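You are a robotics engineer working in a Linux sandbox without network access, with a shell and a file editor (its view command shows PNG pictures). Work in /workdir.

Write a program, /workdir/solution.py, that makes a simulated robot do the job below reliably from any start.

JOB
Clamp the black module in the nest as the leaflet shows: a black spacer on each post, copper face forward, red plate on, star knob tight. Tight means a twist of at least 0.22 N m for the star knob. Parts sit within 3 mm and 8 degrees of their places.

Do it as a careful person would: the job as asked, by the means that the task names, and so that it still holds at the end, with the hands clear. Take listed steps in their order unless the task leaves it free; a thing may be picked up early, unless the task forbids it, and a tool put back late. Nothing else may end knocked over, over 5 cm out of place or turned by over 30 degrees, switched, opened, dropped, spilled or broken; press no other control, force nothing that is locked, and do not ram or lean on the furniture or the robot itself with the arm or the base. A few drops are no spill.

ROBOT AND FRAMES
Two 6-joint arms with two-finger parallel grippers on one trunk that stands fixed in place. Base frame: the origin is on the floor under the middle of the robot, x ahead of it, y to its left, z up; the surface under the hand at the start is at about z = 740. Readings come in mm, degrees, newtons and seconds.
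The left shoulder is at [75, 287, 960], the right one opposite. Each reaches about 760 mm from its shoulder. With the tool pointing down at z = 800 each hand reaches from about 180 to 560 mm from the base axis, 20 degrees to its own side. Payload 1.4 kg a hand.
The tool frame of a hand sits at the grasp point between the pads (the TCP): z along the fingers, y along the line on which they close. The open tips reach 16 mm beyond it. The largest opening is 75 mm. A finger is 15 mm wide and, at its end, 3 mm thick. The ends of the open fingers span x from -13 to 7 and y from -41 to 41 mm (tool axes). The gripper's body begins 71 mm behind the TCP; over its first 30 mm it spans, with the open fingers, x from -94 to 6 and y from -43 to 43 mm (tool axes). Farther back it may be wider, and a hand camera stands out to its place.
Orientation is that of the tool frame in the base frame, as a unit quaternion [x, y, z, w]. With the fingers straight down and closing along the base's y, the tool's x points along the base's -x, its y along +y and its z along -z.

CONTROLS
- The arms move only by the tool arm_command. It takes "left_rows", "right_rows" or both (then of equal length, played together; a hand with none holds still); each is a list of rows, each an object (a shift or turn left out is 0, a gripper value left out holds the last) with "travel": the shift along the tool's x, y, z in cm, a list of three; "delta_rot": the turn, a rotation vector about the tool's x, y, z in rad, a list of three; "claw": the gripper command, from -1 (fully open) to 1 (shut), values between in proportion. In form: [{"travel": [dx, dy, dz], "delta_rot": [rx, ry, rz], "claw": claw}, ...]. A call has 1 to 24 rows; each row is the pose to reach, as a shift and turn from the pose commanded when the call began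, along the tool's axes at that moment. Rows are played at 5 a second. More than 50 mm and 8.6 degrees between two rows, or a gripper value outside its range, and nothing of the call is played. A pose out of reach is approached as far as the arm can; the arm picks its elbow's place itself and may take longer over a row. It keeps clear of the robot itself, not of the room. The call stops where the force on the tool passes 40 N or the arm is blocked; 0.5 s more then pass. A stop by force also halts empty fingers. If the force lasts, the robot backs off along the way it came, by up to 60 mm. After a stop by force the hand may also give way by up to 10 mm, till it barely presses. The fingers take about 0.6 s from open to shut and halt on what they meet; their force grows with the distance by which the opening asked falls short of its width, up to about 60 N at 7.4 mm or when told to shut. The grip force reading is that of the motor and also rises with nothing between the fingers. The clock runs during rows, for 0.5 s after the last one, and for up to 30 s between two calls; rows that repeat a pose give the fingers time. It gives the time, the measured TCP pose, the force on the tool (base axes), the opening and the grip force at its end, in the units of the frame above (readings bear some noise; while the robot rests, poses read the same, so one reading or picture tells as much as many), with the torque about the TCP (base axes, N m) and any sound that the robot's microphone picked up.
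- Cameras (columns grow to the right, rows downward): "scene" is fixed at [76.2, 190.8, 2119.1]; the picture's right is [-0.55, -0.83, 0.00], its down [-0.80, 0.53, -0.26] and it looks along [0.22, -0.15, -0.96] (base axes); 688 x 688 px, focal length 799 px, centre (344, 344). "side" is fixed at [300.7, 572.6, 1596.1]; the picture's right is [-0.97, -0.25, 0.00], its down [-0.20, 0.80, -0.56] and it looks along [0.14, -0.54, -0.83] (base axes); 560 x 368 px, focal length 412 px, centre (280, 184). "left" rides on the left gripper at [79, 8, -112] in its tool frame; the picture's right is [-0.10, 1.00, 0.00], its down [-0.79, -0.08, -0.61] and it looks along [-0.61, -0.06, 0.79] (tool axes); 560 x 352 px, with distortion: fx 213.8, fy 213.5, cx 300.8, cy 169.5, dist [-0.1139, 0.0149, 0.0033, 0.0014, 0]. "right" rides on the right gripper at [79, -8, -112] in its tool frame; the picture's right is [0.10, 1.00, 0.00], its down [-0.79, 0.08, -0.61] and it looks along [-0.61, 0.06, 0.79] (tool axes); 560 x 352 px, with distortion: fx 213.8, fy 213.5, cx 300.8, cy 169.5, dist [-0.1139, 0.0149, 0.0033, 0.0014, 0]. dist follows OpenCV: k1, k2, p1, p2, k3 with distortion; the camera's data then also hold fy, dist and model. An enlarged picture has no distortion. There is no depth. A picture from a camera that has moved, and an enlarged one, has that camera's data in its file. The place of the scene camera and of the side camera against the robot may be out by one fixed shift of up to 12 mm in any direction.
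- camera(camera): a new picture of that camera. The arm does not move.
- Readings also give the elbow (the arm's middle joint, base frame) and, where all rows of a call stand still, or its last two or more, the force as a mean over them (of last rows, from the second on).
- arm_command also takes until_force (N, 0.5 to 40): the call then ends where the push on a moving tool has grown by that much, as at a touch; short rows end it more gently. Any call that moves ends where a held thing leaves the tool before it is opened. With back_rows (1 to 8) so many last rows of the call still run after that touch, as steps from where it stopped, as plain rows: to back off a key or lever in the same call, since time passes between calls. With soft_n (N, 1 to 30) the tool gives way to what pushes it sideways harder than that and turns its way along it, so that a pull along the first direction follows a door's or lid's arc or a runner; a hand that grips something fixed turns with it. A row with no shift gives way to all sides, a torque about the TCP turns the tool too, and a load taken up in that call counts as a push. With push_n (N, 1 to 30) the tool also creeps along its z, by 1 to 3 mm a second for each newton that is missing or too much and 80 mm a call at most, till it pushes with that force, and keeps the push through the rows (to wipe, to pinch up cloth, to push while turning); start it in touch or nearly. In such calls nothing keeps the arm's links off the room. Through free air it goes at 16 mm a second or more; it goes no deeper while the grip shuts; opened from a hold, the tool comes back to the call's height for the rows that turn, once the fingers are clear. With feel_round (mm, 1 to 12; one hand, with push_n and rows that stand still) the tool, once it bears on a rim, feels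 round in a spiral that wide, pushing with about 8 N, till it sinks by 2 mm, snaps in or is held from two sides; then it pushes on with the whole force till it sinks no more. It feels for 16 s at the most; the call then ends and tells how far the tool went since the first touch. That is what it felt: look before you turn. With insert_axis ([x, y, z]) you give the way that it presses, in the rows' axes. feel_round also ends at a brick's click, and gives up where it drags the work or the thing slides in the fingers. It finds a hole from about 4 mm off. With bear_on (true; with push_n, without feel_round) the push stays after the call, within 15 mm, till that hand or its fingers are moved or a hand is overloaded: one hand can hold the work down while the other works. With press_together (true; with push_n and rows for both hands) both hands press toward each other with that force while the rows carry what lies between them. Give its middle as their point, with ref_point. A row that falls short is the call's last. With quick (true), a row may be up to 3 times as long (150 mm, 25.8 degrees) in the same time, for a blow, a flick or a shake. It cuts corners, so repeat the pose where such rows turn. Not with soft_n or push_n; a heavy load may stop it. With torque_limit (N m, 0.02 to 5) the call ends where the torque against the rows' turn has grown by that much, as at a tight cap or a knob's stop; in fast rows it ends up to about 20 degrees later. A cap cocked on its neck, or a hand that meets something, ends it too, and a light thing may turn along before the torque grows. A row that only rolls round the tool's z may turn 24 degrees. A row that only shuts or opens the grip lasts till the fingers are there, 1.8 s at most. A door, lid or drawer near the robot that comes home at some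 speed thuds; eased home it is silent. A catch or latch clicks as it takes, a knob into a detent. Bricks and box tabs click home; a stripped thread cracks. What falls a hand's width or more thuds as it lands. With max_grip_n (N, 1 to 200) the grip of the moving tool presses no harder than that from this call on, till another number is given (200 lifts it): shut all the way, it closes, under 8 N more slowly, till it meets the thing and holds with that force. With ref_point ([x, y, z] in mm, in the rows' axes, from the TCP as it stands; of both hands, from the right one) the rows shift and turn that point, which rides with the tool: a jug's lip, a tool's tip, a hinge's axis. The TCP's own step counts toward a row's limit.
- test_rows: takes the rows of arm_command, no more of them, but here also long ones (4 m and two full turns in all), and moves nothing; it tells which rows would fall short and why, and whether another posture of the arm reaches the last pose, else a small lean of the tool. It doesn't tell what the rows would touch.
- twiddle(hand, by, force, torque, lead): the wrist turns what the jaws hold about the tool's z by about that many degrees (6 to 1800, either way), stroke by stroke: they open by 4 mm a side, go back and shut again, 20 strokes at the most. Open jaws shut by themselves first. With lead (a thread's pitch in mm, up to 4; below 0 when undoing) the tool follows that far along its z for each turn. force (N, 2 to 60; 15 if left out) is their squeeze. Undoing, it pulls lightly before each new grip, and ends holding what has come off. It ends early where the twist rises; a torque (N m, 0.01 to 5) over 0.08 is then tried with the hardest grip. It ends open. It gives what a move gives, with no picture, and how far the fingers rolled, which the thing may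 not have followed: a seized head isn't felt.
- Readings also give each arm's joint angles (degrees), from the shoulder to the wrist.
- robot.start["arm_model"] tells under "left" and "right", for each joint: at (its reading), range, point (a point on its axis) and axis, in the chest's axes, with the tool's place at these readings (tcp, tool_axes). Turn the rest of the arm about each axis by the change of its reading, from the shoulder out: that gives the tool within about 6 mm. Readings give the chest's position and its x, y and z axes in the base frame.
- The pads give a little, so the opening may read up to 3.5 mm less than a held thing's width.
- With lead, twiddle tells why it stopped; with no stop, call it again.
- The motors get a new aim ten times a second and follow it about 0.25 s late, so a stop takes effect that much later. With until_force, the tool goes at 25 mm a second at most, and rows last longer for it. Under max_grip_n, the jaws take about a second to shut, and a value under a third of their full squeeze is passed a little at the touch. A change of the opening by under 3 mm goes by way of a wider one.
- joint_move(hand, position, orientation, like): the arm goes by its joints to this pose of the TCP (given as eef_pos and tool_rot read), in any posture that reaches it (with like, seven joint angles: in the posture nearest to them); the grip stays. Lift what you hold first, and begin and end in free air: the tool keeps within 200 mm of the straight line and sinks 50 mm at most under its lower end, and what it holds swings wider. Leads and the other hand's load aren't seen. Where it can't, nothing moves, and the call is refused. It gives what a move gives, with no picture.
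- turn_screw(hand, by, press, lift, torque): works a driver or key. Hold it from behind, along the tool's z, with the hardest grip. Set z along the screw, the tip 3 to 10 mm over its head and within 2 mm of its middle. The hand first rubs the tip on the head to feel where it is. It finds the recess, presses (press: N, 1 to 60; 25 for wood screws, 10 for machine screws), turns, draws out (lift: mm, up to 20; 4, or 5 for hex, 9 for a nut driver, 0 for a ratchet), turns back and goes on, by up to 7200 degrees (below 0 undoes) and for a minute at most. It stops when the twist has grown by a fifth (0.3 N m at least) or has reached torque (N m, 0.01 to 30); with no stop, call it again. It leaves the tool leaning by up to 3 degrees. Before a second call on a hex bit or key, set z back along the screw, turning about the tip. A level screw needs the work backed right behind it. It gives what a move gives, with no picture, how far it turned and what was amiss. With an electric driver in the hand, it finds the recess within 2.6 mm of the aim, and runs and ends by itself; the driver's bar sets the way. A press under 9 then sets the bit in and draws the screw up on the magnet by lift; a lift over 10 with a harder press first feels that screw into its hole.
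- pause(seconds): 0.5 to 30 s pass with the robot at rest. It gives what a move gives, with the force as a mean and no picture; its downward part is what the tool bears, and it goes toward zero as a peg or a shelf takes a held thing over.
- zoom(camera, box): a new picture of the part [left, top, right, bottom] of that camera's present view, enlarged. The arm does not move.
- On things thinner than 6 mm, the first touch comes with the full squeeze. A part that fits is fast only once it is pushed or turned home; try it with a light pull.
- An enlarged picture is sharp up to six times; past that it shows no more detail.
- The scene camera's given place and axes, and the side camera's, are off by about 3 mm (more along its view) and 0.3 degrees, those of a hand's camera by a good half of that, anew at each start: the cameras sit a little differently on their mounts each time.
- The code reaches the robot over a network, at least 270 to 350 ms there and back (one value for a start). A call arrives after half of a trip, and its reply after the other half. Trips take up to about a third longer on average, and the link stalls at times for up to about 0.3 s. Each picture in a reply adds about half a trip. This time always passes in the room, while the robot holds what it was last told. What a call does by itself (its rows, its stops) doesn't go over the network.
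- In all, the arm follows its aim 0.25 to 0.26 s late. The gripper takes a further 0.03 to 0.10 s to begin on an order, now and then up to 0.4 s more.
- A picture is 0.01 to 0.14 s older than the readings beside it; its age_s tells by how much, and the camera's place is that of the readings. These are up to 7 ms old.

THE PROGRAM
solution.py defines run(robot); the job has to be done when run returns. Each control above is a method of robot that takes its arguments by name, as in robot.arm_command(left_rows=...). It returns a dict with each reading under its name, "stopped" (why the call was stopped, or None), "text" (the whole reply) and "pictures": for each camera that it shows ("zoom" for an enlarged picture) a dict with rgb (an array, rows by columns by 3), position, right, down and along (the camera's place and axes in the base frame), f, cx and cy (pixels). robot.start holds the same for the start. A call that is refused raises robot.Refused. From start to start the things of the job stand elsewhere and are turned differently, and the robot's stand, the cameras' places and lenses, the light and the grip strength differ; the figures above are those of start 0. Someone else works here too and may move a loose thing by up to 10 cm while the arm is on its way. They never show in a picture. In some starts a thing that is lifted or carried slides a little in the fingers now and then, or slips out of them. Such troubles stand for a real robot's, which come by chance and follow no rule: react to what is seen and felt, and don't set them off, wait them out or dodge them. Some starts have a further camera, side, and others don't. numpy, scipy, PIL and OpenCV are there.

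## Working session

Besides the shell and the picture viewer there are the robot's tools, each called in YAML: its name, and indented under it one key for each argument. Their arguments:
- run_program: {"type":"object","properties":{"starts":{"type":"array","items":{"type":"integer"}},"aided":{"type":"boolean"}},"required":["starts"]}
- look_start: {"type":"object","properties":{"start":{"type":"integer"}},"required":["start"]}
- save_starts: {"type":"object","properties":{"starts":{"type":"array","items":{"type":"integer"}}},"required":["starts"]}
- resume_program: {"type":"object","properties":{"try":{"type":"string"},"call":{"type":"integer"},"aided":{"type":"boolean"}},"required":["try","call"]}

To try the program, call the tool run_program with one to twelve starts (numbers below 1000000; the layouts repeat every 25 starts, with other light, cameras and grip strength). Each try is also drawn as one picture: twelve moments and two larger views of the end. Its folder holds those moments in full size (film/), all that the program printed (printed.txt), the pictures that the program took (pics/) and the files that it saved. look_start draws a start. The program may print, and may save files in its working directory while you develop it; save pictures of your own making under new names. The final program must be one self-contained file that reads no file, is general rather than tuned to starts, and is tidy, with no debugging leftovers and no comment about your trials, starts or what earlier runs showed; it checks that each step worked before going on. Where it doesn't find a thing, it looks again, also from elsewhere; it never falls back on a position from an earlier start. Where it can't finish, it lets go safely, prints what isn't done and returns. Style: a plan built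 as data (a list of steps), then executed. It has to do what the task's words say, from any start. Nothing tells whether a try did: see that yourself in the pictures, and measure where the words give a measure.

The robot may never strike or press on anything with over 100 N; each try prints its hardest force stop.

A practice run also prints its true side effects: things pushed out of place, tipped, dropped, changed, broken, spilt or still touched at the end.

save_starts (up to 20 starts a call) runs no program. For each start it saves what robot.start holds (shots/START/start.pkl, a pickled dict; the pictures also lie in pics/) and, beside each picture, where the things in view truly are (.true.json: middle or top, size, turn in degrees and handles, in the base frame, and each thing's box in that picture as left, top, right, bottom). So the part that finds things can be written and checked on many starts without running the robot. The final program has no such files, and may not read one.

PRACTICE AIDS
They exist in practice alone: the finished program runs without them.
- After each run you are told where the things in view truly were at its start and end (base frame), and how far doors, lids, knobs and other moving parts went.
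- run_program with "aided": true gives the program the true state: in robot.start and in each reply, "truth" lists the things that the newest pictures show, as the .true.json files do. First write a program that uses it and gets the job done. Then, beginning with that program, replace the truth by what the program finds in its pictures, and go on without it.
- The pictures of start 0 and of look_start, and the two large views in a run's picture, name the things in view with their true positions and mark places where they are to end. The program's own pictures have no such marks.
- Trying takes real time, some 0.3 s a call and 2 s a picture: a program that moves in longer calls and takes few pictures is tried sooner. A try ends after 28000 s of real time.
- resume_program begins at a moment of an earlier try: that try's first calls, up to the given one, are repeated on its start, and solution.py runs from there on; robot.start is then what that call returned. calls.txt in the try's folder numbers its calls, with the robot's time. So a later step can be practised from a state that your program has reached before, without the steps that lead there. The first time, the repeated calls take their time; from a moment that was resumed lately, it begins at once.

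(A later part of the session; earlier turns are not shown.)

```bash
cd /workdir; cat src/10_geometry.py src/20_shapes.py src/25_parts.py src/30_vision.py
```

```text
"""Clamps the black module in the nest: four spacers, the module, the red plate and the star knob.

The parts are found by fitting their shapes to the pictures. Each arm learns its own errors from views
of the nest, and every pick and insertion is then steered and checked by the camera on the hand.
"""
import itertools
from collections import namedtuple
from contextlib import suppress

import cv2
import numpy as np
from scipy.ndimage import binary_dilation, binary_erosion, binary_opening, label, maximum_filter
from scipy.optimize import least_squares
from scipy.spatial import ConvexHull
from scipy.spatial.transform import Rotation

DEG = np.pi / 180
TABLE_Z = 740.0


class Trouble(Exception):
    """A step did not work; the text says what was seen or felt."""


# ---------------------------------------------------------------- poses (4 x 4, mm)

def rot(vector):
    return cv2.Rodrigues(np.asarray(vector, float))[0]


def rotvec(R):
    return Rotation.from_matrix(R).as_rotvec()


def pose(R=np.eye(3), t=(0, 0, 0)):
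    T = np.eye(4)
    T[:3, :3], T[:3, 3] = R, t
    return T


def shift(x=0.0, y=0.0, z=0.0):
    return pose(t=(x, y, z))


def upright(x, y, z, yaw):
    return pose(rot([0, 0, yaw]), (x, y, z))


def inv(T):
    return pose(T[:3, :3].T, -T[:3, :3].T @ T[:3, 3])


def apply(T, points):
    return np.asarray(points, float) @ T[:3, :3].T + T[:3, 3]


def nudge(six):
    """The pose with this shift and rotation vector."""
    return pose(rot(six[3:]), six[:3])


def between(A, B):
    """Shift and rotation vector from pose A to pose B, in A's axes."""
    D = inv(A) @ B
    return np.r_[D[:3, 3], rotvec(D[:3, :3])]


def adjoint(T):
    """Turns a small nudge in the axes of pose T into the same nudge in the axes that T is given in."""
    R = T[:3, :3]
    return np.block([[R, np.cross(T[:3, 3], R.T).T], [np.zeros((3, 3)), R]])


def yaw_of(T):
    return np.arctan2(T[1, 0] - T[0, 1], T[0, 0] + T[1, 1])


def tilt_of(T):
    return np.arccos(np.clip(T[2, 2], -1, 1))


def wrap(angle, period=2 * np.pi):
    return (angle + period / 2) % period - period / 2


def norm(v):
    return float(np.linalg.norm(v))


def spread(mm, degrees):
    """Standard deviations of a pose; each argument is one number or three."""
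    return np.r_[np.broadcast_to(mm, 3), np.broadcast_to(degrees, 3) * DEG].astype(float)


# ---------------------------------------------------------------- shapes

GREEN, GREY, BLACK, YELLOW, RED, WHITE, COPPER, UNKNOWN = range(8)
TYPICAL_RGB = np.array([[100, 140, 110], [120, 124, 120], [10, 10, 10], [140, 140, 20],
                        [160, 35, 25], [190, 192, 188], [130, 75, 35], [0, 0, 0]], float)


class Solid:
    """A convex piece of one colour, perhaps with round holes (x, y, radius) along z."""

    def __init__(self, points, colour, holes=(), traced=True):
        points = np.asarray(points, float)
        hull = ConvexHull(points)
        self.planes = np.unique(hull.equations.round(6), axis=0)
        self.colour, self.holes, self.points = colour, holes, points[hull.vertices]
        self.middle = (points.min(0) + points.max(0)) / 2
        self.radius = np.linalg.norm(points - self.middle, axis=1).max()
        edges = [points[np.delete(hull.simplices[i], k)]
                 for i, near in enumerate(hull.neighbors) for k, j in enumerate(near)
                 if i < j and hull.equations[i, :3] @ hull.equations[j, :3] < 0.9999]
        for x, y, radius in holes:
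            for z in (points[:, 2].min(), points[:, 2].max()):
                rim = np.array([(u, v, z) for u, v in circle(x, y, radius, 16)])
                edges += list(np.stack([rim, np.roll(rim, 1, 0)], 1))
        self.edges = np.array(edges if traced else np.zeros((0, 2, 3)))

    def moved(self, T):
        """A copy at another pose, without its holes."""
        return Solid(apply(T, self.points), self.colour)

    def depth(self, eye, rays):
        """How far along each ray from the eye the solid begins (inf where it is missed)."""
        out = np.full(len(rays), np.inf)
        to = self.middle - eye
        near = np.flatnonzero(to @ to - (rays @ to) ** 2 / np.einsum("nc,nc->n", rays, rays) < self.radius ** 2)
        if not len(near):
            return out
        slope = self.planes[:, :3] @ rays[near].T + 1e-12
        cut = -(self.planes[:, :3] @ eye + self.planes[:, 3])[:, None] / slope
        enter = np.where(slope < 0, cut, -1e9).max(0)
        leave = np.where(slope > 0, cut, 1e9).min(0)
        hit = (enter < leave) & (enter > 0)
        for x, y, radius in self.holes:
            off = [np.linalg.norm(eye[:2] + rays[near, :2] * t[:, None] - (x, y), axis=1)
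                   for t in (enter, leave)]
            hit &= np.maximum(*off) > radius
        out[near[hit]] = enter[hit]
        return out


def circle(x, y, radius, count=24):
    angles = np.arange(count) * 2 * np.pi / count
    radius = radius * (1 + (np.pi / count) ** 2 / 3)
    return np.c_[x + radius * np.cos(angles), y + radius * np.sin(angles)]


def prism(outline, z0, z1, colour, **more):
    return Solid([(x, y, z) for x, y in outline for z in (z0, z1)], colour, **more)


def box(xs, ys, zs, colour, bevel=0.0, **more):
    corners = np.array(list(itertools.product(xs, ys, zs)), float)
    inward = bevel * np.sign(corners.mean(0) - corners)
    return Solid(np.unique(np.concatenate([corners + inward * (1 - axis) for axis in np.eye(3)]), axis=0), colour, **more)


def filled(solids, spacing):
    """Points spread through some solids."""
    pairs = [pair for solid in solids for pair in itertools.combinations(solid.points, 2)]
    points = np.concatenate([np.linspace(a, b, 2 + int(norm(a - b) / spacing)) for a, b in pairs])
    return points[np.unique((points / spacing).round(), axis=0, return_index=True)[1]]


# ---------------------------------------------------------------- the things of the job
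# Each has its origin under its middle. The nest's x runs along it and its y to the back;
# a part has the nest's axes once it is in place.

DECK = 36.0
POSTS = [(x, y) for y in (29.0, -29.0) for x in (-65.0, 65.0)]
POST_TOP = DECK + 27.5
STUD, STUD_TOP = (0.0, 18.0), DECK + 39.5
POCKET = (0.0, -18.0, 10.0)
PLATE_TOP = DECK + 22
THREAD_LENGTH, PITCH = 6.7, 1.25


class Kind:
    """What a thing looks like (solids), the room it takes (bulk), its symmetry (period) and its weight (N).

    Its rests are its poses on level ground: upright, and after each of its falls (rotation vectors in degrees).
    Let go within steady degrees of a rest, it comes to that rest.
    """

    def __init__(self, name, solids, bulk, period=2 * np.pi, weight=0.0, falls=(), steady=4):
        self.name, self.solids, self.bulk, self.period = name, solids, bulk, period
        self.weight, self.steady = weight, steady * DEG
        self.corners = np.concatenate([s.points for s in bulk])
        self.height = self.corners[:, 2].max()
        self.radius = np.linalg.norm(self.corners[:, :2], axis=1).max()
        self.middle = np.array([0, 0, self.height / 2])
        self.rests = [np.eye(4)] + [self.grounded(fall) for fall in falls]

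    def grounded(self, degrees):
        """The pose in which it touches level ground when turned by this rotation vector."""
        R = rot(np.multiply(degrees, DEG))
        return pose(R, -np.r_[(R @ self.middle)[:2], (self.corners @ R[2]).min()])

    def shows_yaw(self, T):
        return self.period > 0 or tilt_of(T) > 0.1

    def rest(self, T):
        """The rest that a pose comes nearest to."""
        return max(self.rests, key=lambda rest: rest[2, :3] @ T[2, :3])

    def footing(self, T):
        """The level pose of the ground under a thing at pose T."""
        ground = T @ inv(self.rest(T))
        return upright(*ground[:3, 3], yaw_of(ground))

    def levelled(self, T):
        """A measured pose made level, unless it is clearly askew."""
        return self.footing(T) @ self.rest(T) if tilt_of(T @ inv(self.rest(T))) < self.steady else T

    def settled(self, T):
        """A measured pose set on the table, unless it clearly lies on something else."""
        T = self.levelled(T)
        above = self.heights(T).min() - TABLE_Z
        return shift(z=-above) @ T if above < 12 else T

    def heights(self, T):
        return apply(T, self.corners)[:, 2]

    def turned(self, T, degrees):
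        """A pose turned about the thing's middle by a rotation vector in the base's axes."""
        R, middle = rot(np.multiply(degrees, DEG)), apply(T, self.middle)
        return pose(R, middle - R @ middle) @ T


def nest_kind():
    def pin(x, y, radius, top):
        rings = ((radius, DECK), (radius, top - 3), (radius - 1.2, top))
        return Solid([(u, v, z) for r, z in rings for u, v in circle(x, y, r, 12)], GREY)

    pins = [pin(x, y, 3, POST_TOP) for x, y in POSTS] + [pin(*STUD, 4, STUD_TOP)]
    solids = [box((-100, 100), (-54.9, 54.9), (7.2, 7.3), GREY), box((-78, 78), (-44.6, 44), (7.3, DECK), GREY),
              box((-50.7, 50.7), (-33.6, -2.5), (DECK - 1, DECK + 0.02), BLACK),
              box((-55, 55), (-44.7, -43.6), (16.5, 28.4), YELLOW)]
    walls = [box(xs, ys, (0, DECK), GREY) for xs, ys in (((-78, -49), (-44, 44)), ((49, 78), (-44, 44)),
                                                        ((-78, 78), (-44.6, -32)), ((-78, 78), (-4, 44)))]
    return Kind("nest", solids + pins, [box((-100, 100), (-55, 55), (0, 8), GREY)] + walls + pins)


def leaflet_kind():
    def board(y0, y1, z0, z1, colour, **more):
        return Solid([(x, y + z * 0.51, z) for x in (-210, 210) for y in (y0, y1) for z in (z0, z1)], colour, **more)
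    return Kind("leaflet", [board(0, 2, 0, 100, WHITE), board(0, 2, 100, 265, UNKNOWN)], [board(0, 60, 0, 265, UNKNOWN)])


def module_kind():
    solids = [box((-45, 45), (-8.5, 10.3), (0, 41.75), BLACK, bevel=0.9), box((-41.2, 41.2), (-7, 8.2), (40, 41.9), WHITE),
              box((31.65, 45.1), (-9.4, -2.5), (8, 41.85), WHITE), box((-44.7, 31.9), (-9.35, -8.3), (35.9, 41.3), WHITE),
              box((-45.05, 31.55), (-9.4, -8.4), (2.9, 35.9), COPPER)]
    falls = [(180, 0, 0), (90, 0, 0), (-90, 0, 0), (0, 90, 0), (0, -90, 0)]
    return Kind("module", solids, [box((-45, 45), (-10, 10), (0, 42), BLACK)], weight=0.55, falls=falls)


def plate_kind():
    holes = [(x, y, 4) for x, y in POSTS] + [(*STUD, 5)]
    solids = [box((-78, 78), (-39.9, 39.9), (0, 6), RED, holes=holes), box((-30, 30), (-15, -5), (6, 21), RED)]
    return Kind("plate", solids, solids, weight=1.8)


def knob_kind():
    lobe = np.array([(20.1, 1.5), (18.6, 3.9), (12.8, 7.4)])
    lobe = np.r_[lobe, lobe * (1, -1)]
    lobes = [prism(np.r_[lobe, -lobe] @ rot([0, 0, k * np.pi / 3])[:2, :2].T, 22, 34, BLACK) for k in range(3)]
    shank = prism(circle(0, 0, 10.3), 3.5, 22, BLACK)
    solids = lobes + [shank, prism(circle(0, 0, 10.3), 0, 3.5, UNKNOWN)]
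    bulk = [prism(circle(0, 0, 10.3, 8), 0, 22, BLACK), prism(circle(0, 0, 19, 12), 22, 34, BLACK)]
    return Kind("knob", solids, bulk, np.pi / 3, weight=0.25, falls=[(70, 0, 0), (90, 0, 0)])


NEST, LEAFLET, MODULE, PLATE, KNOB = nest_kind(), leaflet_kind(), module_kind(), plate_kind(), knob_kind()
SPACER = Kind("spacer", [prism(circle(0, 0, 11, 32), 0, 15.8, BLACK)], [prism(circle(0, 0, 11, 12), 0, 16, BLACK)],
              period=0.0, falls=[(90, 0, 0)], steady=40)
TRUNK = Kind("trunk", [], [box((-100, 163), (-600, 600), (600, 893), UNKNOWN)])
NEEDED = {NEST: 1, SPACER: 4, MODULE: 1, PLATE: 1, KNOB: 1}


def fingers(gap, colour=BLACK, pad=0.0):
    """The two fingers in the tool frame, grown by pad."""
    tip = [(5.2, 0, 16), (5.2, 2.6, 16), (-5.5, 0, 16), (-5.5, 2.6, 16), (5.7, 0, 14.5), (5.7, 3, 14.5), (-14.2, 0, 6)]
    middle = list(itertools.product((5.6, -28.2), (0.35, 7.6), (-11.2,)))
    root = list(itertools.product((6, -75), (5.4, 24.3), (-52,)))
    grow = pad * np.r_[np.eye(3), -np.eye(3)]
    pieces = [(np.array(points)[:, None] + grow).reshape(-1, 3) + (0, gap / 2, 0) for points in (tip + middle, middle + root)]
    return [Solid(points * (1, side, 1), colour) for side in (-1, 1) for points in pieces]

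# ---------------------------------------------------------------- fitting shapes to pictures

class View:
    """An undistorted picture and the pose of its camera."""

    def __init__(self, picture, T=None):
        self.rgb = np.asarray(picture["rgb"], np.float32)
        self.f, self.centre = float(picture["f"]), np.array([picture["cx"], picture["cy"]], float)
        self.size = np.array(self.rgb.shape[1::-1])
        axes = np.array([picture["right"], picture["down"], picture["along"]], float).T
        self.given = pose(Rotation.from_matrix(axes).as_matrix(), picture["position"])
        self.T = self.given if T is None else T

    def project(self, points):
        local = apply(inv(self.T), points)
        return self.centre + self.f * local[..., :2] / np.maximum(local[..., 2:], 1e-3)

    def rays(self, pixels):
        flat = (np.asarray(pixels, float) - self.centre) / self.f
        return np.concatenate([flat, np.ones_like(flat[..., :1])], -1) @ self.T[:3, :3].T

    def inside(self, pixels, margin=0):
        return ((pixels > margin) & (pixels < self.size - margin)).all(-1)

    def sample(self, pixels, image=None):
        grid = (np.asarray(pixels) - 0.5).astype(np.float32)
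        flat = grid.reshape(-1, grid.shape[-2], 2)
        out = cv2.remap(self.rgb if image is None else image, flat[..., 0], flat[..., 1],
                        cv2.INTER_LINEAR, borderMode=cv2.BORDER_REPLICATE)
        return out.reshape(grid.shape[:-1] + out.shape[2:])

    def cast(self, pixels, scene):
        """Colour, depth and solid that each pixel should show; a scene lists (solids, pose)."""
        rays, eye = self.rays(pixels), self.T[:3, 3]
        colour, depth = np.full(len(rays), GREEN), np.full(len(rays), np.inf)
        owner = np.full(len(rays), -1)
        count = 0
        for solids, T in scene:
            local_eye, local_rays = apply(inv(T), eye), rays @ T[:3, :3]
            for solid in solids:
                d = solid.depth(local_eye, local_rays)
                nearer = d < depth
                colour[nearer], depth[nearer], owner[nearer] = solid.colour, d[nearer], count
                count += 1
        return colour, depth, owner


def chroma(rgb):
    total = rgb[..., :1] + rgb[..., 1:2] + rgb[..., 2:]
    return (rgb - total / 3) / (total + 30)


def edge_keys(colour_a, colour_b):
    """Weights on (log brightness, chroma) that make the step from colour a to b about +1."""
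    step = chroma(TYPICAL_RGB[colour_b]) - chroma(TYPICAL_RGB[colour_a])
    keys = np.c_[np.zeros(len(step)), step / np.maximum((step ** 2).sum(1, keepdims=True), 1e-9)]
    dark = (colour_a == BLACK) | (colour_b == BLACK)
    keys[dark] = 0
    keys[dark, 0] = np.where(colour_a[dark] == BLACK, 1, -1)
    return keys


def features(rgb):
    light = np.maximum(np.maximum(rgb[..., :1], rgb[..., 1:2]), rgb[..., 2:])
    return np.concatenate([np.log(light + 25), chroma(rgb)], -1)


class Outline:
    """Points on the edges of a body where a view should show a change of colour."""

    def __init__(self, view, solids, T, others, spacing=5.0, margin=4.0):
        ends = np.concatenate([s.edges for s in solids])
        owner = np.concatenate([[i] * len(s.edges) for i, s in enumerate(solids)])
        ahead = (apply(inv(view.T) @ T, ends)[..., 2] > 20).all(1)
        ends, owner = ends[ahead], owner[ahead]
        drawn = view.project(apply(T, ends))
        length = np.linalg.norm(drawn[:, 1] - drawn[:, 0], axis=1)
        total = np.r_[0, np.cumsum(np.minimum(length, 800))]
        marks = np.arange(spacing / 2, total[-1], spacing)
        edge = np.searchsorted(total, marks) - 1
        part = ((marks - total[edge]) / np.diff(total)[edge])[:, None]
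        points = ends[edge, 0] * (1 - part) + ends[edge, 1] * part
        along = (drawn[edge, 1] - drawn[edge, 0]) / length[edge, None]
        pixels = view.project(apply(T, points))
        keep = view.inside(pixels, margin)
        points, along, pixels, owner = points[keep], along[keep], pixels[keep], owner[edge][keep]
        normals = along[:, ::-1] * (1, -1)
        probes = pixels[:, None] + normals[:, None] * np.array([-margin, -0.3, 0.3, margin])[:, None]
        colour, depth, seen = (a.reshape(-1, 4) for a in view.cast(probes.reshape(-1, 2), [(solids, T)] + list(others)))
        own_depth = apply(inv(view.T) @ T, points)[:, 2]
        keep = ((seen[:, 1] == owner) != (seen[:, 2] == owner)) & (depth[:, 1:3].min(1) > own_depth - 4)
        keep &= (colour[:, 0] == colour[:, 1]) & (colour[:, 2] == colour[:, 3]) & (colour[:, 1] != colour[:, 2])
        keep &= (colour != UNKNOWN).all(1) & ~np.isin(colour, (GREY, WHITE)).all(1)
        self.view, self.points, self.normals = view, points[keep], normals[keep]
        self.colours = colour[keep, 1:3]
        self.keys = edge_keys(*self.colours.T)
        self.owner = owner[keep]

    def measure(self, T, reach):
        """How far (px) the picture's edge lies from each point, and its strength."""
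        steps = np.arange(-reach - 4, reach + 5)
        pixels = self.view.project(apply(T, self.points))
        line = pixels[:, None] + self.normals[:, None] * steps[:, None]
        along = self.normals[:, None, ::-1] * (1.5, -1.5)
        rgb = sum(self.view.sample(line + k * along) for k in (-1, 0, 1)) / 3
        level = np.einsum("nkc,nc->nk", features(rgb), self.keys)
        rise = (level[:, 4:] + level[:, 3:-1] - level[:, 1:-3] - level[:, :-4])[:, 2:-2] / 2
        peak = rise >= maximum_filter(rise, (1, 3))
        merit = np.minimum(rise, 0.6) * peak * (1 - 0.4 * np.abs(steps[4:-4]) / reach)
        best, rows = merit.argmax(1), np.arange(len(rgb))
        window = rgb[rows[:, None], best[:, None] + np.arange(1, 8)]
        change = np.diff(window, axis=1)
        slope = np.maximum(np.einsum("nkc,nc->nk", change, change[:, 1:-1].sum(1)), 0) ** 2 + 1e-9
        offset = steps[4:-4][best] + slope @ (np.arange(6) - 2.5) / slope.sum(1)
        return offset, (rise * peak)[rows, best]

    def slopes(self, T):
        """Pixels that each point moves across its edge for a nudge of the body."""
        M = inv(self.view.T) @ T
        local = apply(M, self.points)
        across = np.c_[self.normals, -(self.normals * local[:, :2]).sum(1) / local[:, 2]]
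        across = (across * self.view.f / local[:, 2:]) @ M[:3, :3]
        return np.c_[across, np.cross(self.points, across)]


class Fit:
    """A body's pose, refined until its edges match the views; sigma is the guess's spread, in the given axes."""

    def __init__(self, views, solids, guess, sigma, others=(), reaches=(12, 6, 3, 3), axes=None, start=None):
        self.T = guess if start is None else start
        root = (np.eye(6) if axes is None else adjoint(inv(axes) @ guess)) / sigma[:, None]
        belief = root.T @ root
        for reach in reaches:
            self.outlines = [o for o in (Outline(v, solids, self.T, others) for v in views) if len(o.points)]
            if not self.outlines:
                self.share, self.count, self.merit = 0.0, 0, 0.0
                return
            offset, strength = map(np.concatenate, zip(*(o.measure(self.T, reach) for o in self.outlines)))
            J = np.concatenate([o.slopes(self.T) for o in self.outlines])
            trust = np.clip((strength - 0.15) / 0.3, 0, 1)
            step, prior = np.zeros(6), between(guess, self.T)
            for scale in np.geomspace(reach, max(0.6, reach / 6), 8):
                weight = trust / (1 + ((offset - J @ step) / scale) ** 2) ** 2 / (2.5 * scale) ** 2
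                step = np.linalg.solve((J.T * weight) @ J + belief, (J.T * weight) @ offset - belief @ prior)
            self.T = self.T @ nudge(step)
        self.good = (np.abs(offset - J @ step) < 1.5) & (strength > 0.25)
        self.count, self.share = int(self.good.sum()), float(self.good.mean())
        self.merit = np.sqrt(self.count) * self.share ** 2


def sweep(view, solids, guesses, others=(), reach=40):
    """Of the guessed poses, each slid across the picture by up to reach px, the best match."""
    cell = int(np.ceil(reach / 22))
    small = cv2.resize(view.rgb, None, fx=1 / cell, fy=1 / cell, interpolation=cv2.INTER_AREA)
    far = reach // cell
    slopes = np.concatenate(np.gradient(cv2.GaussianBlur(features(small), (0, 0), 1.0) * 3, axis=(1, 0)), -1)
    slopes = np.pad(slopes.astype(np.float32), ((far, far + 2), (far, far + 2), (0, 0)))
    best = (-1.0, guesses[0])
    for T in guesses:
        outline = Outline(view, solids, T, others, spacing=3.0 * cell + 3, margin=2.0)
        if len(outline.points) < 8:
            continue
        corners = (view.project(apply(T, outline.points)) / cell).astype(int)
        keys = np.c_[outline.keys * outline.normals[:, :1], outline.keys * outline.normals[:, 1:]].astype(np.float32)
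        score = sum(np.clip(slopes[v:v + 2 * far + 1, u:u + 2 * far + 1] @ key, -0.2, 0.6)
                    for (u, v), key in zip(corners, keys)) / (len(keys) + 4) / 0.6
        if score.max() > best[0]:
            slide = (np.array(np.unravel_index(score.argmax(), score.shape))[::-1] - far) * cell
            depth = apply(inv(view.T) @ T, outline.points.mean(0))[2]
            best = (float(score.max()), shift(*view.T[:3, :2] @ slide * depth / view.f) @ T)
    return best[1]


def agreement(view, solids, T, others=()):
    """The share of a body's pixels that are dark where it is black and red where it is red, and only there."""
    drawn = view.project(apply(T, np.concatenate([solid.points for solid in solids])))
    grid = np.stack(np.meshgrid(*np.linspace(drawn.min(0) - 8, drawn.max(0) + 8, 70).T), -1).reshape(-1, 2)
    grid = grid[view.inside(grid)]
    if len(grid) < 100:
        return 0.0
    colour, _, owner = view.cast(grid, [(solids, T)] + list(others))
    rgb = view.sample(grid)
    light = rgb.max(-1)
    own, around = (owner >= 0) & (owner < len(solids)) & (colour != UNKNOWN), ~np.isin(colour, (BLACK, UNKNOWN))
    if own.sum() < 20 or around.sum() < 20:
        return 0.0
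    light, red = light / np.median(light[around] + 1), rgb[:, 0] > 2.2 * rgb[:, 1] + 10
    right = np.select([colour == BLACK, colour == RED, colour == COPPER],
                      [(light < 0.5) & ~red, red, (light > 0.5) | red], (light > 0.25) & ~red)
    return float(right[own].mean())
```

```bash
cd /workdir; cat src/40_arm.py src/50_bench.py
```

```text
# ---------------------------------------------------------------- cameras and arms

JOINTS, AXES = [0, 1, 3, 4, 5, 6], [2, 1, 1, 1, 0, 2]
FRICTION = np.array([0.19, 0.75, 0.42, 0.32, 0.31, 0.27]) * DEG
STIFFNESS = np.array([80.0, 80.0, 80.0, 11.0, 11.0, 11.0])
FLEX = np.array([0, 0.05, 0.2, 0.3, 0.6, 0]) * DEG
DOWN = np.diag([-1.0, 1.0, -1.0])
EMPTY = 3.0


def pointing(yaw, tilt):
    """Tool axes with the fingers down, leaning away from the hand's camera by tilt."""
    return rot([0, 0, yaw]) @ rot([0, -tilt, 0]) @ DOWN


def eased(count):
    """Fractions of a way that begin and end gently."""
    return (1 - np.cos(np.linspace(0, np.pi, count + 1)[1:])) / 2


class Camera:
    def __init__(self, robot, name):
        self.robot, self.name = robot, name
        picture = robot.start["pictures"][name]
        self.whole = View(picture)
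        self.k1, self.k2 = np.asarray(picture.get("dist", (0, 0)))[:2]

    def picture(self, points=None, T=None):
        """A view enlarged to hold the points, for a camera at pose T; with no points, all of it."""
        size = self.whole.size
        middle, half = size / 2, size / 2
        if points is not None:
            local = apply(inv(self.whole.T if T is None else T), points)
            flat = np.clip(local[:, :2] / np.maximum(local[:, 2:], 10), -1.5, 1.5)
            square = (flat ** 2).sum(1, keepdims=True)
            pixels = self.whole.centre + self.whole.f * flat * (1 + self.k1 * square + self.k2 * square ** 2)
            half = size / 2 * np.clip((np.ptp(pixels, axis=0) / size).max(), 1 / 6, 1)
            middle = np.clip((pixels.min(0) + pixels.max(0)) / 2, half, size - half)
        corners = np.r_[middle - half, middle + half].round().astype(int).tolist()
        return View(self.robot.zoom(camera=self.name, box=corners)["pictures"]["zoom"])


class Chain:
    """Closed-form kinematics of an arm, from the robot's description of it."""

    def __init__(self, model, chest):
        point, axis = np.array(model["point"])[JOINTS] + chest, np.array(model["axis"])[JOINTS]
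        tool = pose(Rotation.from_matrix(np.transpose(model["tool_axes"])).as_matrix(), np.add(model["tcp"], chest))
        wrist = point[4] + axis[4] * ((point[5] - point[4]) @ axis[4])
        self.base = np.r_[point[0, :2], point[1, 2]]
        self.offset = norm(np.cross(point[1] - self.base, axis[1]))
        self.links = np.linalg.norm(np.cross(np.diff(np.r_[point[1:4], [wrist]], axis=0), axis[1]), axis=1)
        self.links[2] = norm(np.cross(point[3] - wrist, axis[4]))
        self.wrist = apply(inv(tool), wrist)
        now = self.joints(tool)
        sense = np.sign([frame[:3, k] @ way for frame, k, way in zip(self.frames(now), AXES, axis)])
        room = (np.array(model["range"]) - np.array(model["at"])[:, None])[JOINTS] * DEG
        self.range = np.sort(now[:, None] + sense[:, None] * room, axis=1)

    def joints(self, T):
        """Joint angles for tool poses (any leading shape); a straight elbow where out of reach."""
        x, z = T[..., :3, 0], T[..., :3, 2]
        wrist = T[..., :3, :3] @ self.wrist + T[..., :3, 3] - self.base
        turn = np.arctan2(wrist[..., 1], wrist[..., 0])
        side = np.stack([-np.sin(turn), np.cos(turn), 0 * turn], -1)
        hand = np.arctan2(z[..., 0] * np.cos(turn) + z[..., 1] * np.sin(turn), z[..., 2]) % (2 * np.pi)
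        upper, fore, last = self.links
        out = np.hypot(wrist[..., 0], wrist[..., 1]) - self.offset - last * np.sin(hand)
        up = wrist[..., 2] - last * np.cos(hand)
        span = out ** 2 + up ** 2
        elbow = np.arccos(np.clip((span - upper ** 2 - fore ** 2) / (2 * upper * fore), -1, 1))
        shoulder = np.arctan2(out, up) - np.arctan2(fore * np.sin(elbow), upper + fore * np.cos(elbow))
        pivot = np.cross(side, z)
        roll = np.arctan2((np.cross(pivot, x) * z).sum(-1), (pivot * x).sum(-1))
        swing = -np.arcsin(np.clip((z * side).sum(-1), -1, 1))
        return np.stack([turn, shoulder, elbow, hand - shoulder - elbow, swing, roll], -1)

    def frames(self, q):
        """The frame after each joint; the last one is the tool's."""
        steps = [self.base, (self.offset, 0, 0)] + [(0, 0, length) for length in self.links] + [(0, 0, 0)]
        frames = [np.eye(4)]
        for step, axis, angle in zip(steps, np.eye(3)[AXES], q):
            frames.append(frames[-1] @ pose(rot(axis * angle), step))
        return frames[1:] + [frames[-1] @ shift(*-self.wrist)]

    def tool(self, q):
        return self.frames(q)[-1]

    def load(self, q):
        """The torque of the arm's weight about each joint, in N m."""
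        frames = self.frames(q)
        weights = [(2, 12.0, frames[2][:3, 3]), (3, 8.0, frames[3][:3, 3]), (4, 6.0, frames[4][:3, 3]),
                   (5, 7.0, apply(frames[6], (-40, 0, -95)))]
        torque = np.zeros(6)
        for joint, axis in ((1, 1), (2, 1), (3, 1), (4, 0)):
            lever = sum(weight * (at - frames[joint][:3, 3]) for beyond, weight, at in weights if beyond > joint)
            torque[joint] = (lever[0] * frames[joint][1, axis] - lever[1] * frames[joint][0, axis]) / 1000
        return torque

    def slack(self, q):
        """Degrees to the nearest limit of any joint or to a straight elbow."""
        limits = np.minimum(q - self.range[:, 0], self.range[:, 1] - q).min(-1)
        return np.minimum(limits, q[..., 2] - 14 * DEG) / DEG


class Arm:
    """One arm, steered by where its tool truly is rather than by where it is read."""

    def __init__(self, robot, name):
        self.robot, self.name = robot, name
        self.chain = Chain(robot.start["arm_model"][name], np.array(robot.start["chest position"]))
        self.camera = Camera(robot, name)
        self.errors = np.r_[np.zeros(9), FLEX]
        self.sightings, self.failed_at = [], []
        self.held, self.grip, self.first_grip, self.shut = None, np.eye(4), np.eye(4), False
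        self.read(robot.start)
        self.forget_command()
        self.given_mount = inv(self.chain.tool(self.q)) @ self.camera.whole.T
        self.mount = self.given_mount

    def read(self, reply):
        rotation = Rotation.from_quat(reply[self.name + "_tool_rot"]).as_matrix()
        self.q = self.chain.joints(pose(rotation, reply[self.name + "_eef_pos"]))
        self.gap = float(reply[self.name + "_finger_gap"])
        self.force, self.moment = np.array(reply[self.name + "_wrist_force"]), np.array(reply[self.name + "_moment"])

    def forget_command(self):
        """Takes the readings for the command, which is only roughly right until the next jump."""
        self.command, self.asked, self.command_known = self.q.copy(), self.chain.tool(self.q), False

    def truly(self, q, errors=None):
        """The tool's true pose at these readings; errors are a shift, joint offsets and flex."""
        errors = self.errors if errors is None else errors
        return shift(*errors[:3]) @ self.chain.tool(q + errors[3:9] + errors[9:] * self.chain.load(q))

    @property
    def T(self):
        return self.truly(self.q)

    def roughly(self, T):
        """Readings for many true poses, with the flex of a middling posture."""
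        return self.chain.joints(shift(*-self.errors[:3]) @ T) - self.errors[3:9] - self.errors[9:] * (0, 9, 4, 0, 0, 0)

    def readings(self, T):
        q = self.roughly(T)
        return q + self.errors[9:] * ((0, 9, 4, 0, 0, 0) - self.chain.load(q))

    def calibrate(self):
        """Fits the arm's errors to its sightings: readings, each with the camera's true pose."""
        usual, sigma = np.r_[np.zeros(9), FLEX], np.r_[10, 10, 10, np.full(6, 2 * DEG), FLEX * 0.6 + 1e-6]

        def misses(scaled):
            errors = usual + scaled * sigma
            off = [between(self.truly(q, errors), T @ inv(self.mount)) / spread(1, 0.3) for q, T in self.sightings]
            return np.concatenate(off + [scaled])

        self.errors = usual + sigma * least_squares(misses, (self.errors - usual) / sigma, loss="soft_l1", f_scale=2).x

    def look(self, points=None):
        view = self.camera.picture(points, self.T @ self.mount)
        self.q = self.chain.joints(view.given @ inv(self.given_mount))
        view.T = self.T @ self.mount
        return view

    def bearing(self, command):
        """The tool pose to ask for, so that the held part's weight draws the soft joints to this command."""
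        if self.held is not None:
            frames = self.chain.frames(command)
            middle, weight = (frames[-1] @ self.grip)[:3, 3], (0, 0, -self.held.kind.weight)
            torque = [np.cross(middle - F[:3, 3], weight) @ F[:3, axis] / 1000 for F, axis in zip(frames, AXES)]
            command = command - torque / STIFFNESS
        return self.chain.tool(command)

    def play(self, commands, gaps=None, **options):
        """Runs through these joint commands and openings."""
        gaps = [None] * len(commands) if gaps is None else np.broadcast_to(gaps, len(commands))
        steps, last = [], self.command
        for command, gap in zip(commands, gaps):
            way = between(self.chain.tool(last), self.chain.tool(command))
            count = 1 + int(max(norm(way[:3]) / 36, norm(way[3:]) / (7.4 * DEG)))
            steps += [(last + (command - last) * (i + 1) / count, gap) for i in range(count)]
            last = command
        for first in range(0, len(steps), 24):
            rows = []
            for command, gap in steps[first:first + 24]:
                way = between(self.asked, self.bearing(command))
                rows.append({"travel": (way[:3] / 10).tolist(), "delta_rot": way[3:].tolist()})
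                if gap is not None:
                    rows[-1]["claw"], self.shut = float(np.clip(1 - gap / 37.5, -1, 1)), gap == 0
            reply = self.robot.arm_command(**{self.name + "_rows": rows}, **options)
            self.read(reply)
            self.command, self.asked = command, self.bearing(command)
            if reply["stopped"]:
                self.forget_command()
                raise Trouble(f"the {self.name} arm {reply['stopped']}")
            if "out of reach" in reply["text"]:
                short = norm(between(self.chain.tool(self.q), self.asked)[:3])
                note("SHORT", short)
                self.forget_command()
                if short > 20:
                    raise Trouble(f"the {self.name} arm falls short of its aim")
            if self.held is not None and self.gap < EMPTY:
                raise Trouble(f"the {self.held.kind.name} has slipped out")

    def jump(self, q):
        """Goes by the joints to these readings, which also settles what is commanded."""
        T = self.chain.tool(q)
        self.read(self.robot.joint_move(hand=self.name, position=T[:3, 3].tolist(),
                                        orientation=Rotation.from_matrix(T[:3, :3]).as_quat().tolist()))
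        self.command, self.asked, self.command_known = q, T, True

    def leading(self, path):
        """Commands that run ahead of a path of readings by the joints' friction."""
        lead, at, commands = self.command - self.q, self.q, []
        short = np.abs(np.subtract(path, at)).max(0) < 2 * DEG
        proven = np.clip(lead, -2.5 * FRICTION, 2.5 * FRICTION) * short
        for q in path:
            moves, way = np.abs(q - at) > 0.06 * DEG, np.sign(q - at)
            lead = np.where(moves, way * np.where(proven * way > 0.8 * FRICTION, proven * way, FRICTION), lead)
            at = np.where(moves, q, at)
            commands.append(at + lead)
        return commands

    def follow(self, poses, gaps=None, **options):
        self.play(self.leading([self.readings(T) for T in poses]), gaps, **options)

    def line(self, goal, step=15.0, gap=None):
        """Moves the tool straight to a true pose, at about step mm a row."""
        start = self.T
        way = between(start, goal)
        count = 1 + int(max(norm(way[:3]) / step, norm(way[3:]) / (5 * DEG)) + 0.7)
        self.follow([start @ nudge(way * part) for part in eased(count)], gap)

    def reach(self, goal, tolerance, step=8.0):
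        for _ in range(2):
            if norm(self.T[:3, 3] - goal[:3, 3]) > tolerance:
                self.line(goal, step)

    def trim(self, point, goal):
        """Brings a point of the tool over its goal with the wrist alone, shaking off its friction."""
        def misses(q):
            T = self.truly(q)
            return np.r_[(apply(T, point) - apply(goal, point))[:2], rotvec(T[:3, :3] @ goal[:3, :3].T)[2] / DEG]

        command, shake = self.q.copy(), np.r_[0, 0, 0, 1.8 * FRICTION[3:]]
        for _ in range(3):
            now = misses(self.q)
            if norm(now) < 0.7:
                return
            slopes = np.transpose([(misses(self.q + 1e-4 * np.eye(6)[i]) - now) / 1e-4 for i in (3, 4, 5)])
            command = command - np.r_[0, 0, 0, np.linalg.solve(slopes, now)]
            self.play([command + shake * size for size in (1, -0.9, 0.8, -0.7, 0.6, -0.5, 0.4, -0.3, 0)])

    def wiggle(self, size):
        """Circles with the wrist about what is commanded, in a spiral of up to size degrees."""
        phase = np.arange(1, 21) * np.pi / 3.5
        swing = np.c_[np.zeros((20, 3)), np.cos(phase), np.sin(phase), 1.5 * np.sin(phase * 0.6)]
        self.play(list(self.command + swing * np.linspace(0.5, 1, 20)[:, None] * size * DEG) + [self.command])

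    def open(self, gap):
        """Opens the fingers after taking all push off them."""
        self.play([self.q] * 4, [None, (self.gap + gap) / 2, gap, gap])


# ---------------------------------------------------------------- what stands where

ASKEW = np.c_[np.r_[[(0, 0)], circle(0, 0, 13, 6), circle(0, 0, 28, 12)], np.zeros(19)]


class Thing:
    def __init__(self, kind, T, fixed=False):
        self.kind, self.T, self.fixed = kind, T, fixed

    def cage(self, margin, T=None):
        """Points that enclose it with a margin."""
        low, high = self.kind.corners.min(0) - margin, self.kind.corners.max(0) + margin
        return apply(self.T if T is None else T, list(itertools.product(*zip(low, high))))


def on_table(T):
    return upright(T[0, 3], T[1, 3], TABLE_Z, yaw_of(T))


def lengthwise(points):
    """A pose on the table in the middle of these points, with x along them and to the right."""
    along = np.linalg.eigh(np.cov(points[:, :2].T))[1][:, 1]
    return upright(*points.mean(0)[:2], TABLE_Z, np.arctan2(along[1], along[0]) % np.pi - np.pi)


def along_sight(view, kind, T, rise):
    """A pose that looks much the same in the view but lies higher by rise."""
    ray = apply(T, kind.middle) - view.T[:3, 3]
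    return shift(*ray * rise / ray[2]) @ T


def greenness(rgb):
    return (rgb[..., 1] - (rgb[..., 0] + rgb[..., 2]) / 2) / (rgb[..., 1] + 40)


def right_way_round(view, T, others):
    """A plate's pose or its half turn, whichever has the stud's hole where the picture shows no red."""
    def openness(turned):
        pixels = view.project(apply(turned, [(x, y, 3) for x, y in circle(*STUD, 1.5, 8)]))
        shown = view.inside(pixels) & (view.cast(pixels, others)[1] > apply(inv(view.T) @ turned, (0, 0, 0))[2] - 20)
        return ((greenness(view.sample(pixels[None])[0]) + 0.25).clip(-0.25, 0.25) * shown).sum()
    return max((T, T @ upright(0, 0, 0, np.pi)), key=openness)


class Chart:
    """A view laid flat on the table, which shows where the table is bare."""
    CELL = 2.0

    def __init__(self, view, hidden_by=()):
        self.view = view
        x, y = np.meshgrid(np.arange(180, 760, self.CELL), np.arange(-640, 640, self.CELL), indexing="ij")
        self.points = np.stack([x, y, np.full_like(x, TABLE_Z + 10)], -1)
        self.pixels = view.project(self.points)
        self.seen = view.inside(self.pixels, 2)
        self.seen[self.seen] = np.isinf(view.cast(self.pixels[self.seen], hidden_by)[1])
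        self.rgb = cv2.GaussianBlur(view.sample(self.pixels), (0, 0), 0.7)
        green = greenness(self.rgb)
        surely = self.seen & (green > 0.07) & (self.rgb[..., 1] > self.rgb[..., 2] * 1.08)
        if surely.sum() < 2000:
            raise Trouble("the green table is not in view")
        self.bare = (self.seen & (green > 0.5 * np.median(green[surely])) & (self.rgb[..., 1] > self.rgb[..., 2])
                     & (self.rgb[..., 1] > 0.45 * np.median(self.rgb[surely, 1])))
        light = self.rgb.max(-1)
        self.dark = light < 0.4 * np.median(self.rgb[surely, 1])
        self.reddish = self.rgb[..., 0] > 1.3 * self.rgb[..., 1] + 5
        patches = label(binary_opening(self.bare, iterations=3))[0]
        table = patches == np.bincount(patches[patches > 0]).argmax()
        outline = cv2.convexHull(cv2.findNonZero(table.astype(np.uint8)))
        self.top = cv2.fillConvexPoly(np.zeros(x.shape, np.uint8), outline, 1) > 0

    def colours(self, scene):
        """The colour that a scene should give each cell."""
        colours = np.full(self.top.shape, GREEN)
        colours[self.top] = self.view.cast(self.pixels[self.top], scene)[0]
        return colours

    def blobs(self, mask, least):
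        """The patches of a mask with at least this area, largest first."""
        patches, count = label(binary_opening(mask & self.top & self.seen, iterations=2))
        areas = np.bincount(patches.ravel())[1:] * self.CELL ** 2
        return [patches == i + 1 for i in np.argsort(-areas) if areas[i] >= least]


class Bench:
    """The things found so far and the room that they leave."""

    def __init__(self):
        self.things, self.nest, self.leaflet = [], None, None
        self.spots, self.fallen = np.zeros((0, 3)), {}

    def lose(self, thing, T):
        """Gives up a part that was last at pose T, and may have fallen anyhow."""
        self.things.remove(thing)
        self.fallen[thing.kind] = apply(T, thing.kind.middle)

    def may_lie_askew(self, kind):
        return kind in self.fallen and kind in (MODULE, PLATE)

    def loose(self, kind):
        return [thing for thing in self.things if thing.kind is kind and not thing.fixed]

    def missing(self):
        return [kind for kind, count in NEEDED.items() if sum(thing.kind is kind for thing in self.things) < count]

    def scene(self, *but):
        return [(thing.kind.solids, thing.T) for thing in self.things if thing not in but]

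    def room(self, points, *but):
        """The least distance (up to 40 mm) of each set of points from the things."""
        flat = np.ascontiguousarray(np.reshape(points, (-1, 3)).T)
        out = np.full(flat.shape[1], 40.0)
        for thing in self.things + [Thing(TRUNK, np.eye(4))]:
            if thing not in but:
                corners = apply(thing.T, thing.kind.corners)
                near = np.flatnonzero(((flat > corners.min(0)[:, None] - 40) & (flat < corners.max(0)[:, None] + 40)).all(0))
                for solid in thing.kind.bulk if len(near) else ():
                    planes = solid.planes @ inv(thing.T)
                    out[near] = np.minimum(out[near], (planes[:, :3] @ flat[:, near] + planes[:, 3:]).max(0))
        return out.reshape(points.shape[:-1]).min(-1)

    def bears(self, kind, T):
        """Whether a part could lie still at this pose: flat on the table, or else on another thing."""
        lowest = kind.heights(T).min() - TABLE_Z
        if tilt_of(T @ inv(kind.rest(T))) < 5 * DEG and abs(lowest) < 12:
            return self.room(apply(T, [kind.middle]), *self.loose(kind)) > 3
        points = apply(T, filled(kind.bulk, 8))
        now, lower = self.room(np.array([points, points - (0, 0, 12)]), *self.loose(kind))
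        return lowest > -10 and now > -8 and lower < min(now, 4)

    def match(self, view, kind, guess, yaws, reach, others, askew=False):
        """The best fit of a kind that lies within reach (mm) of a guess, turned by one of the yaws (degrees)."""
        pixels = int(reach * view.f / max(apply(inv(view.T), guess[:3, 3])[2], 50)) + 2
        coarse = [(0, 0, yaw) for yaw in (yaws if kind.shows_yaw(guess) else [0])]
        fine = ASKEW if askew else coarse if kind is SPACER else [(0, 0, yaw) for yaw in (-3, -1.5, 0, 1.5, 3)]
        found = guess
        for turns, far in ((coarse, pixels), (fine, 8 + pixels // (2 if askew else 16))):
            found = sweep(view, kind.solids, [kind.turned(found, turn) for turn in turns], others, far)
            found = along_sight(view, kind, found, apply(guess, kind.middle)[2] - apply(found, kind.middle)[2])
        if askew:
            return Fit([view], kind.solids, found, spread(10, 10), others, (16, 12, 8, 5, 3, 3))
        sigma = spread((8, 8, 2.5), (0.5, 0.5, 6 if kind.shows_yaw(guess) else 0.01))
        return Fit([view], kind.solids, found, sigma, others, axes=kind.footing(found))

    def locate(self, view, kind, guess, yaws, reach, others, trust=1.0):
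        """The best match of a part, either way round, and how well the picture's colours agree with it.

        The way round that was guessed is kept unless the other matches more than trust times as well.
        """
        def scored(fit, weight):
            agrees = agreement(view, kind.solids, fit.T, others)
            return weight * fit.merit * agrees ** 4, fit, agrees

        ways = [(guess, trust)]
        if kind is MODULE or kind is KNOB and tilt_of(guess) > 1:
            ways.append((kind.turned(guess, (0, 0, 180)), 1.0))
        matches = [scored(self.match(view, kind, T, yaws, reach, others), weight) for T, weight in ways]
        if self.may_lie_askew(kind) and not any(fit.share > 0.9 and fit.count > 40 for _, fit, _ in matches):
            for (T, weight), lowest in itertools.product(ways, TABLE_Z + np.arange(0, STUD_TOP, 12)):
                T = kind.footing(T) @ kind.rest(T)
                T = along_sight(view, kind, T, lowest - kind.heights(T).min())
                if self.room(apply(T, filled(kind.bulk, 12)), *self.loose(kind)) < reach / 2:
                    fit = self.match(view, kind, T, yaws, reach, others, askew=True)
                    matches += [scored(fit, 0.8 * weight)] * int(self.bears(kind, fit.T))
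        _, fit, agrees = max(matches, key=lambda match: match[0])
        if kind is PLATE:
            fit = Fit([view], kind.solids, right_way_round(view, fit.T, others), spread(3, (0.5, 0.5, 2)), others)
        return fit, agrees

    def find_nest(self, chart, closer):
        blobs = [blob for blob in chart.blobs(chart.dark, 1500) if blob.sum() * chart.CELL ** 2 < 5000]
        for blob in sorted(blobs, key=lambda blob: chart.bare[binary_dilation(blob, iterations=4)].mean()):
            guess = lengthwise(chart.points[blob]) @ shift(y=18)
            fit = self.match(closer(Thing(NEST, guess).cage(30)), NEST, guess, range(-6, 7, 4), 25, [])
            if fit.share > 0.6:
                self.nest = Thing(NEST, on_table(fit.T), fixed=True)
                self.things.append(self.nest)
                leaflet = max((self.match(chart.view, LEAFLET, self.nest.T @ shift(x, 85), range(-15, 16, 5),
                                          45, self.scene()[:1]) for x in range(-160, 161, 80)), key=lambda fit: fit.count)
                self.leaflet = Thing(LEAFLET, on_table(leaflet.T), fixed=True)
                self.things.append(self.leaflet)
                return

    def identify(self, view, points, red):
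        """The part that best explains these points of a chart, or None."""
        guess, others = lengthwise(points), self.scene()
        extent = np.linalg.norm(points - points.mean(0), axis=1).max()
        found = []
        for kind in [PLATE] if red else [SPACER, KNOB, MODULE]:
            fallen = kind in self.fallen and kind in self.missing()
            if kind.radius > 1.6 * extent + 4 and not (red or fallen) or self.fallen and kind not in self.missing():
                continue
            yaws = range(0, 60, 10) if kind is KNOB else range(-18, 19, 6)
            reach = np.clip(extent - kind.radius, 0, 60) + 16
            if fallen:
                yaws, reach = range(-90, 90, 9), reach + kind.radius / 2
            for rest in kind.rests if fallen else kind.rests[:1]:
                fit, agrees = self.locate(view, kind, guess @ rest, yaws, reach, others)
                T = kind.settled(fit.T)
                if fit.share > (0.65 if fallen else 0.5) and fit.count >= 12 and agrees > 0.8 and self.bears(kind, T):
                    found.append((fit.merit * agrees ** 4, Thing(kind, T)))
        return max(found, key=lambda item: item[0])[1] if found else None

    def survey(self, view, closer, hidden_by=()):
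        """Adds the things that a view shows on the table; closer gives an enlarged view of some points."""
        chart = Chart(view, hidden_by)
        if self.nest is None:
            self.find_nest(chart, closer)
        if self.nest is None:
            return
        if not len(self.spots):
            self.spots = chart.points[::12, ::12][binary_erosion(chart.top, iterations=30)[::12, ::12]]
        for thing in [thing for thing in self.things if not thing.fixed]:
            shown = (chart.colours([(thing.kind.solids, thing.T)]) != GREEN) & chart.seen
            if shown.any() and chart.bare[shown].mean() > 0.5:
                self.things.remove(thing)
        across, behind, _ = np.moveaxis(apply(inv(self.leaflet.T), chart.points), -1, 0)
        done = behind > np.where(np.abs(across) < 235, 60, 200)
        for _ in range(14):
            expected = chart.colours(self.scene())
            known = binary_dilation(expected != GREEN, iterations=3)
            if any(map(self.may_lie_askew, self.missing())):
                known &= ~(chart.reddish & (expected <= BLACK) | chart.dark & (expected <= GREY))
            blobs = [blob for blob in chart.blobs(~chart.bare & ~known & ~done, 110)
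                     if (chart.bare | known)[binary_dilation(blob, iterations=4) & ~blob].mean() > 0.5]
            if not blobs or self.fallen and not self.missing():
                return
            falls = [self.fallen[kind] for kind in self.missing() if kind in self.fallen]
            blob = min(blobs, key=lambda blob: norm(chart.points[blob].mean(0) - falls[0]) if falls else 0)
            points, red = chart.points[blob], np.median(greenness(chart.rgb[blob])) < -0.35
            margin = 50 if falls else 25
            thing = self.identify(closer(np.r_[points + (margin, margin, 30), points - (margin, margin, 10)]), points, red)
            if thing is not None:
                self.things.append(thing)
            else:
                done |= blob
```

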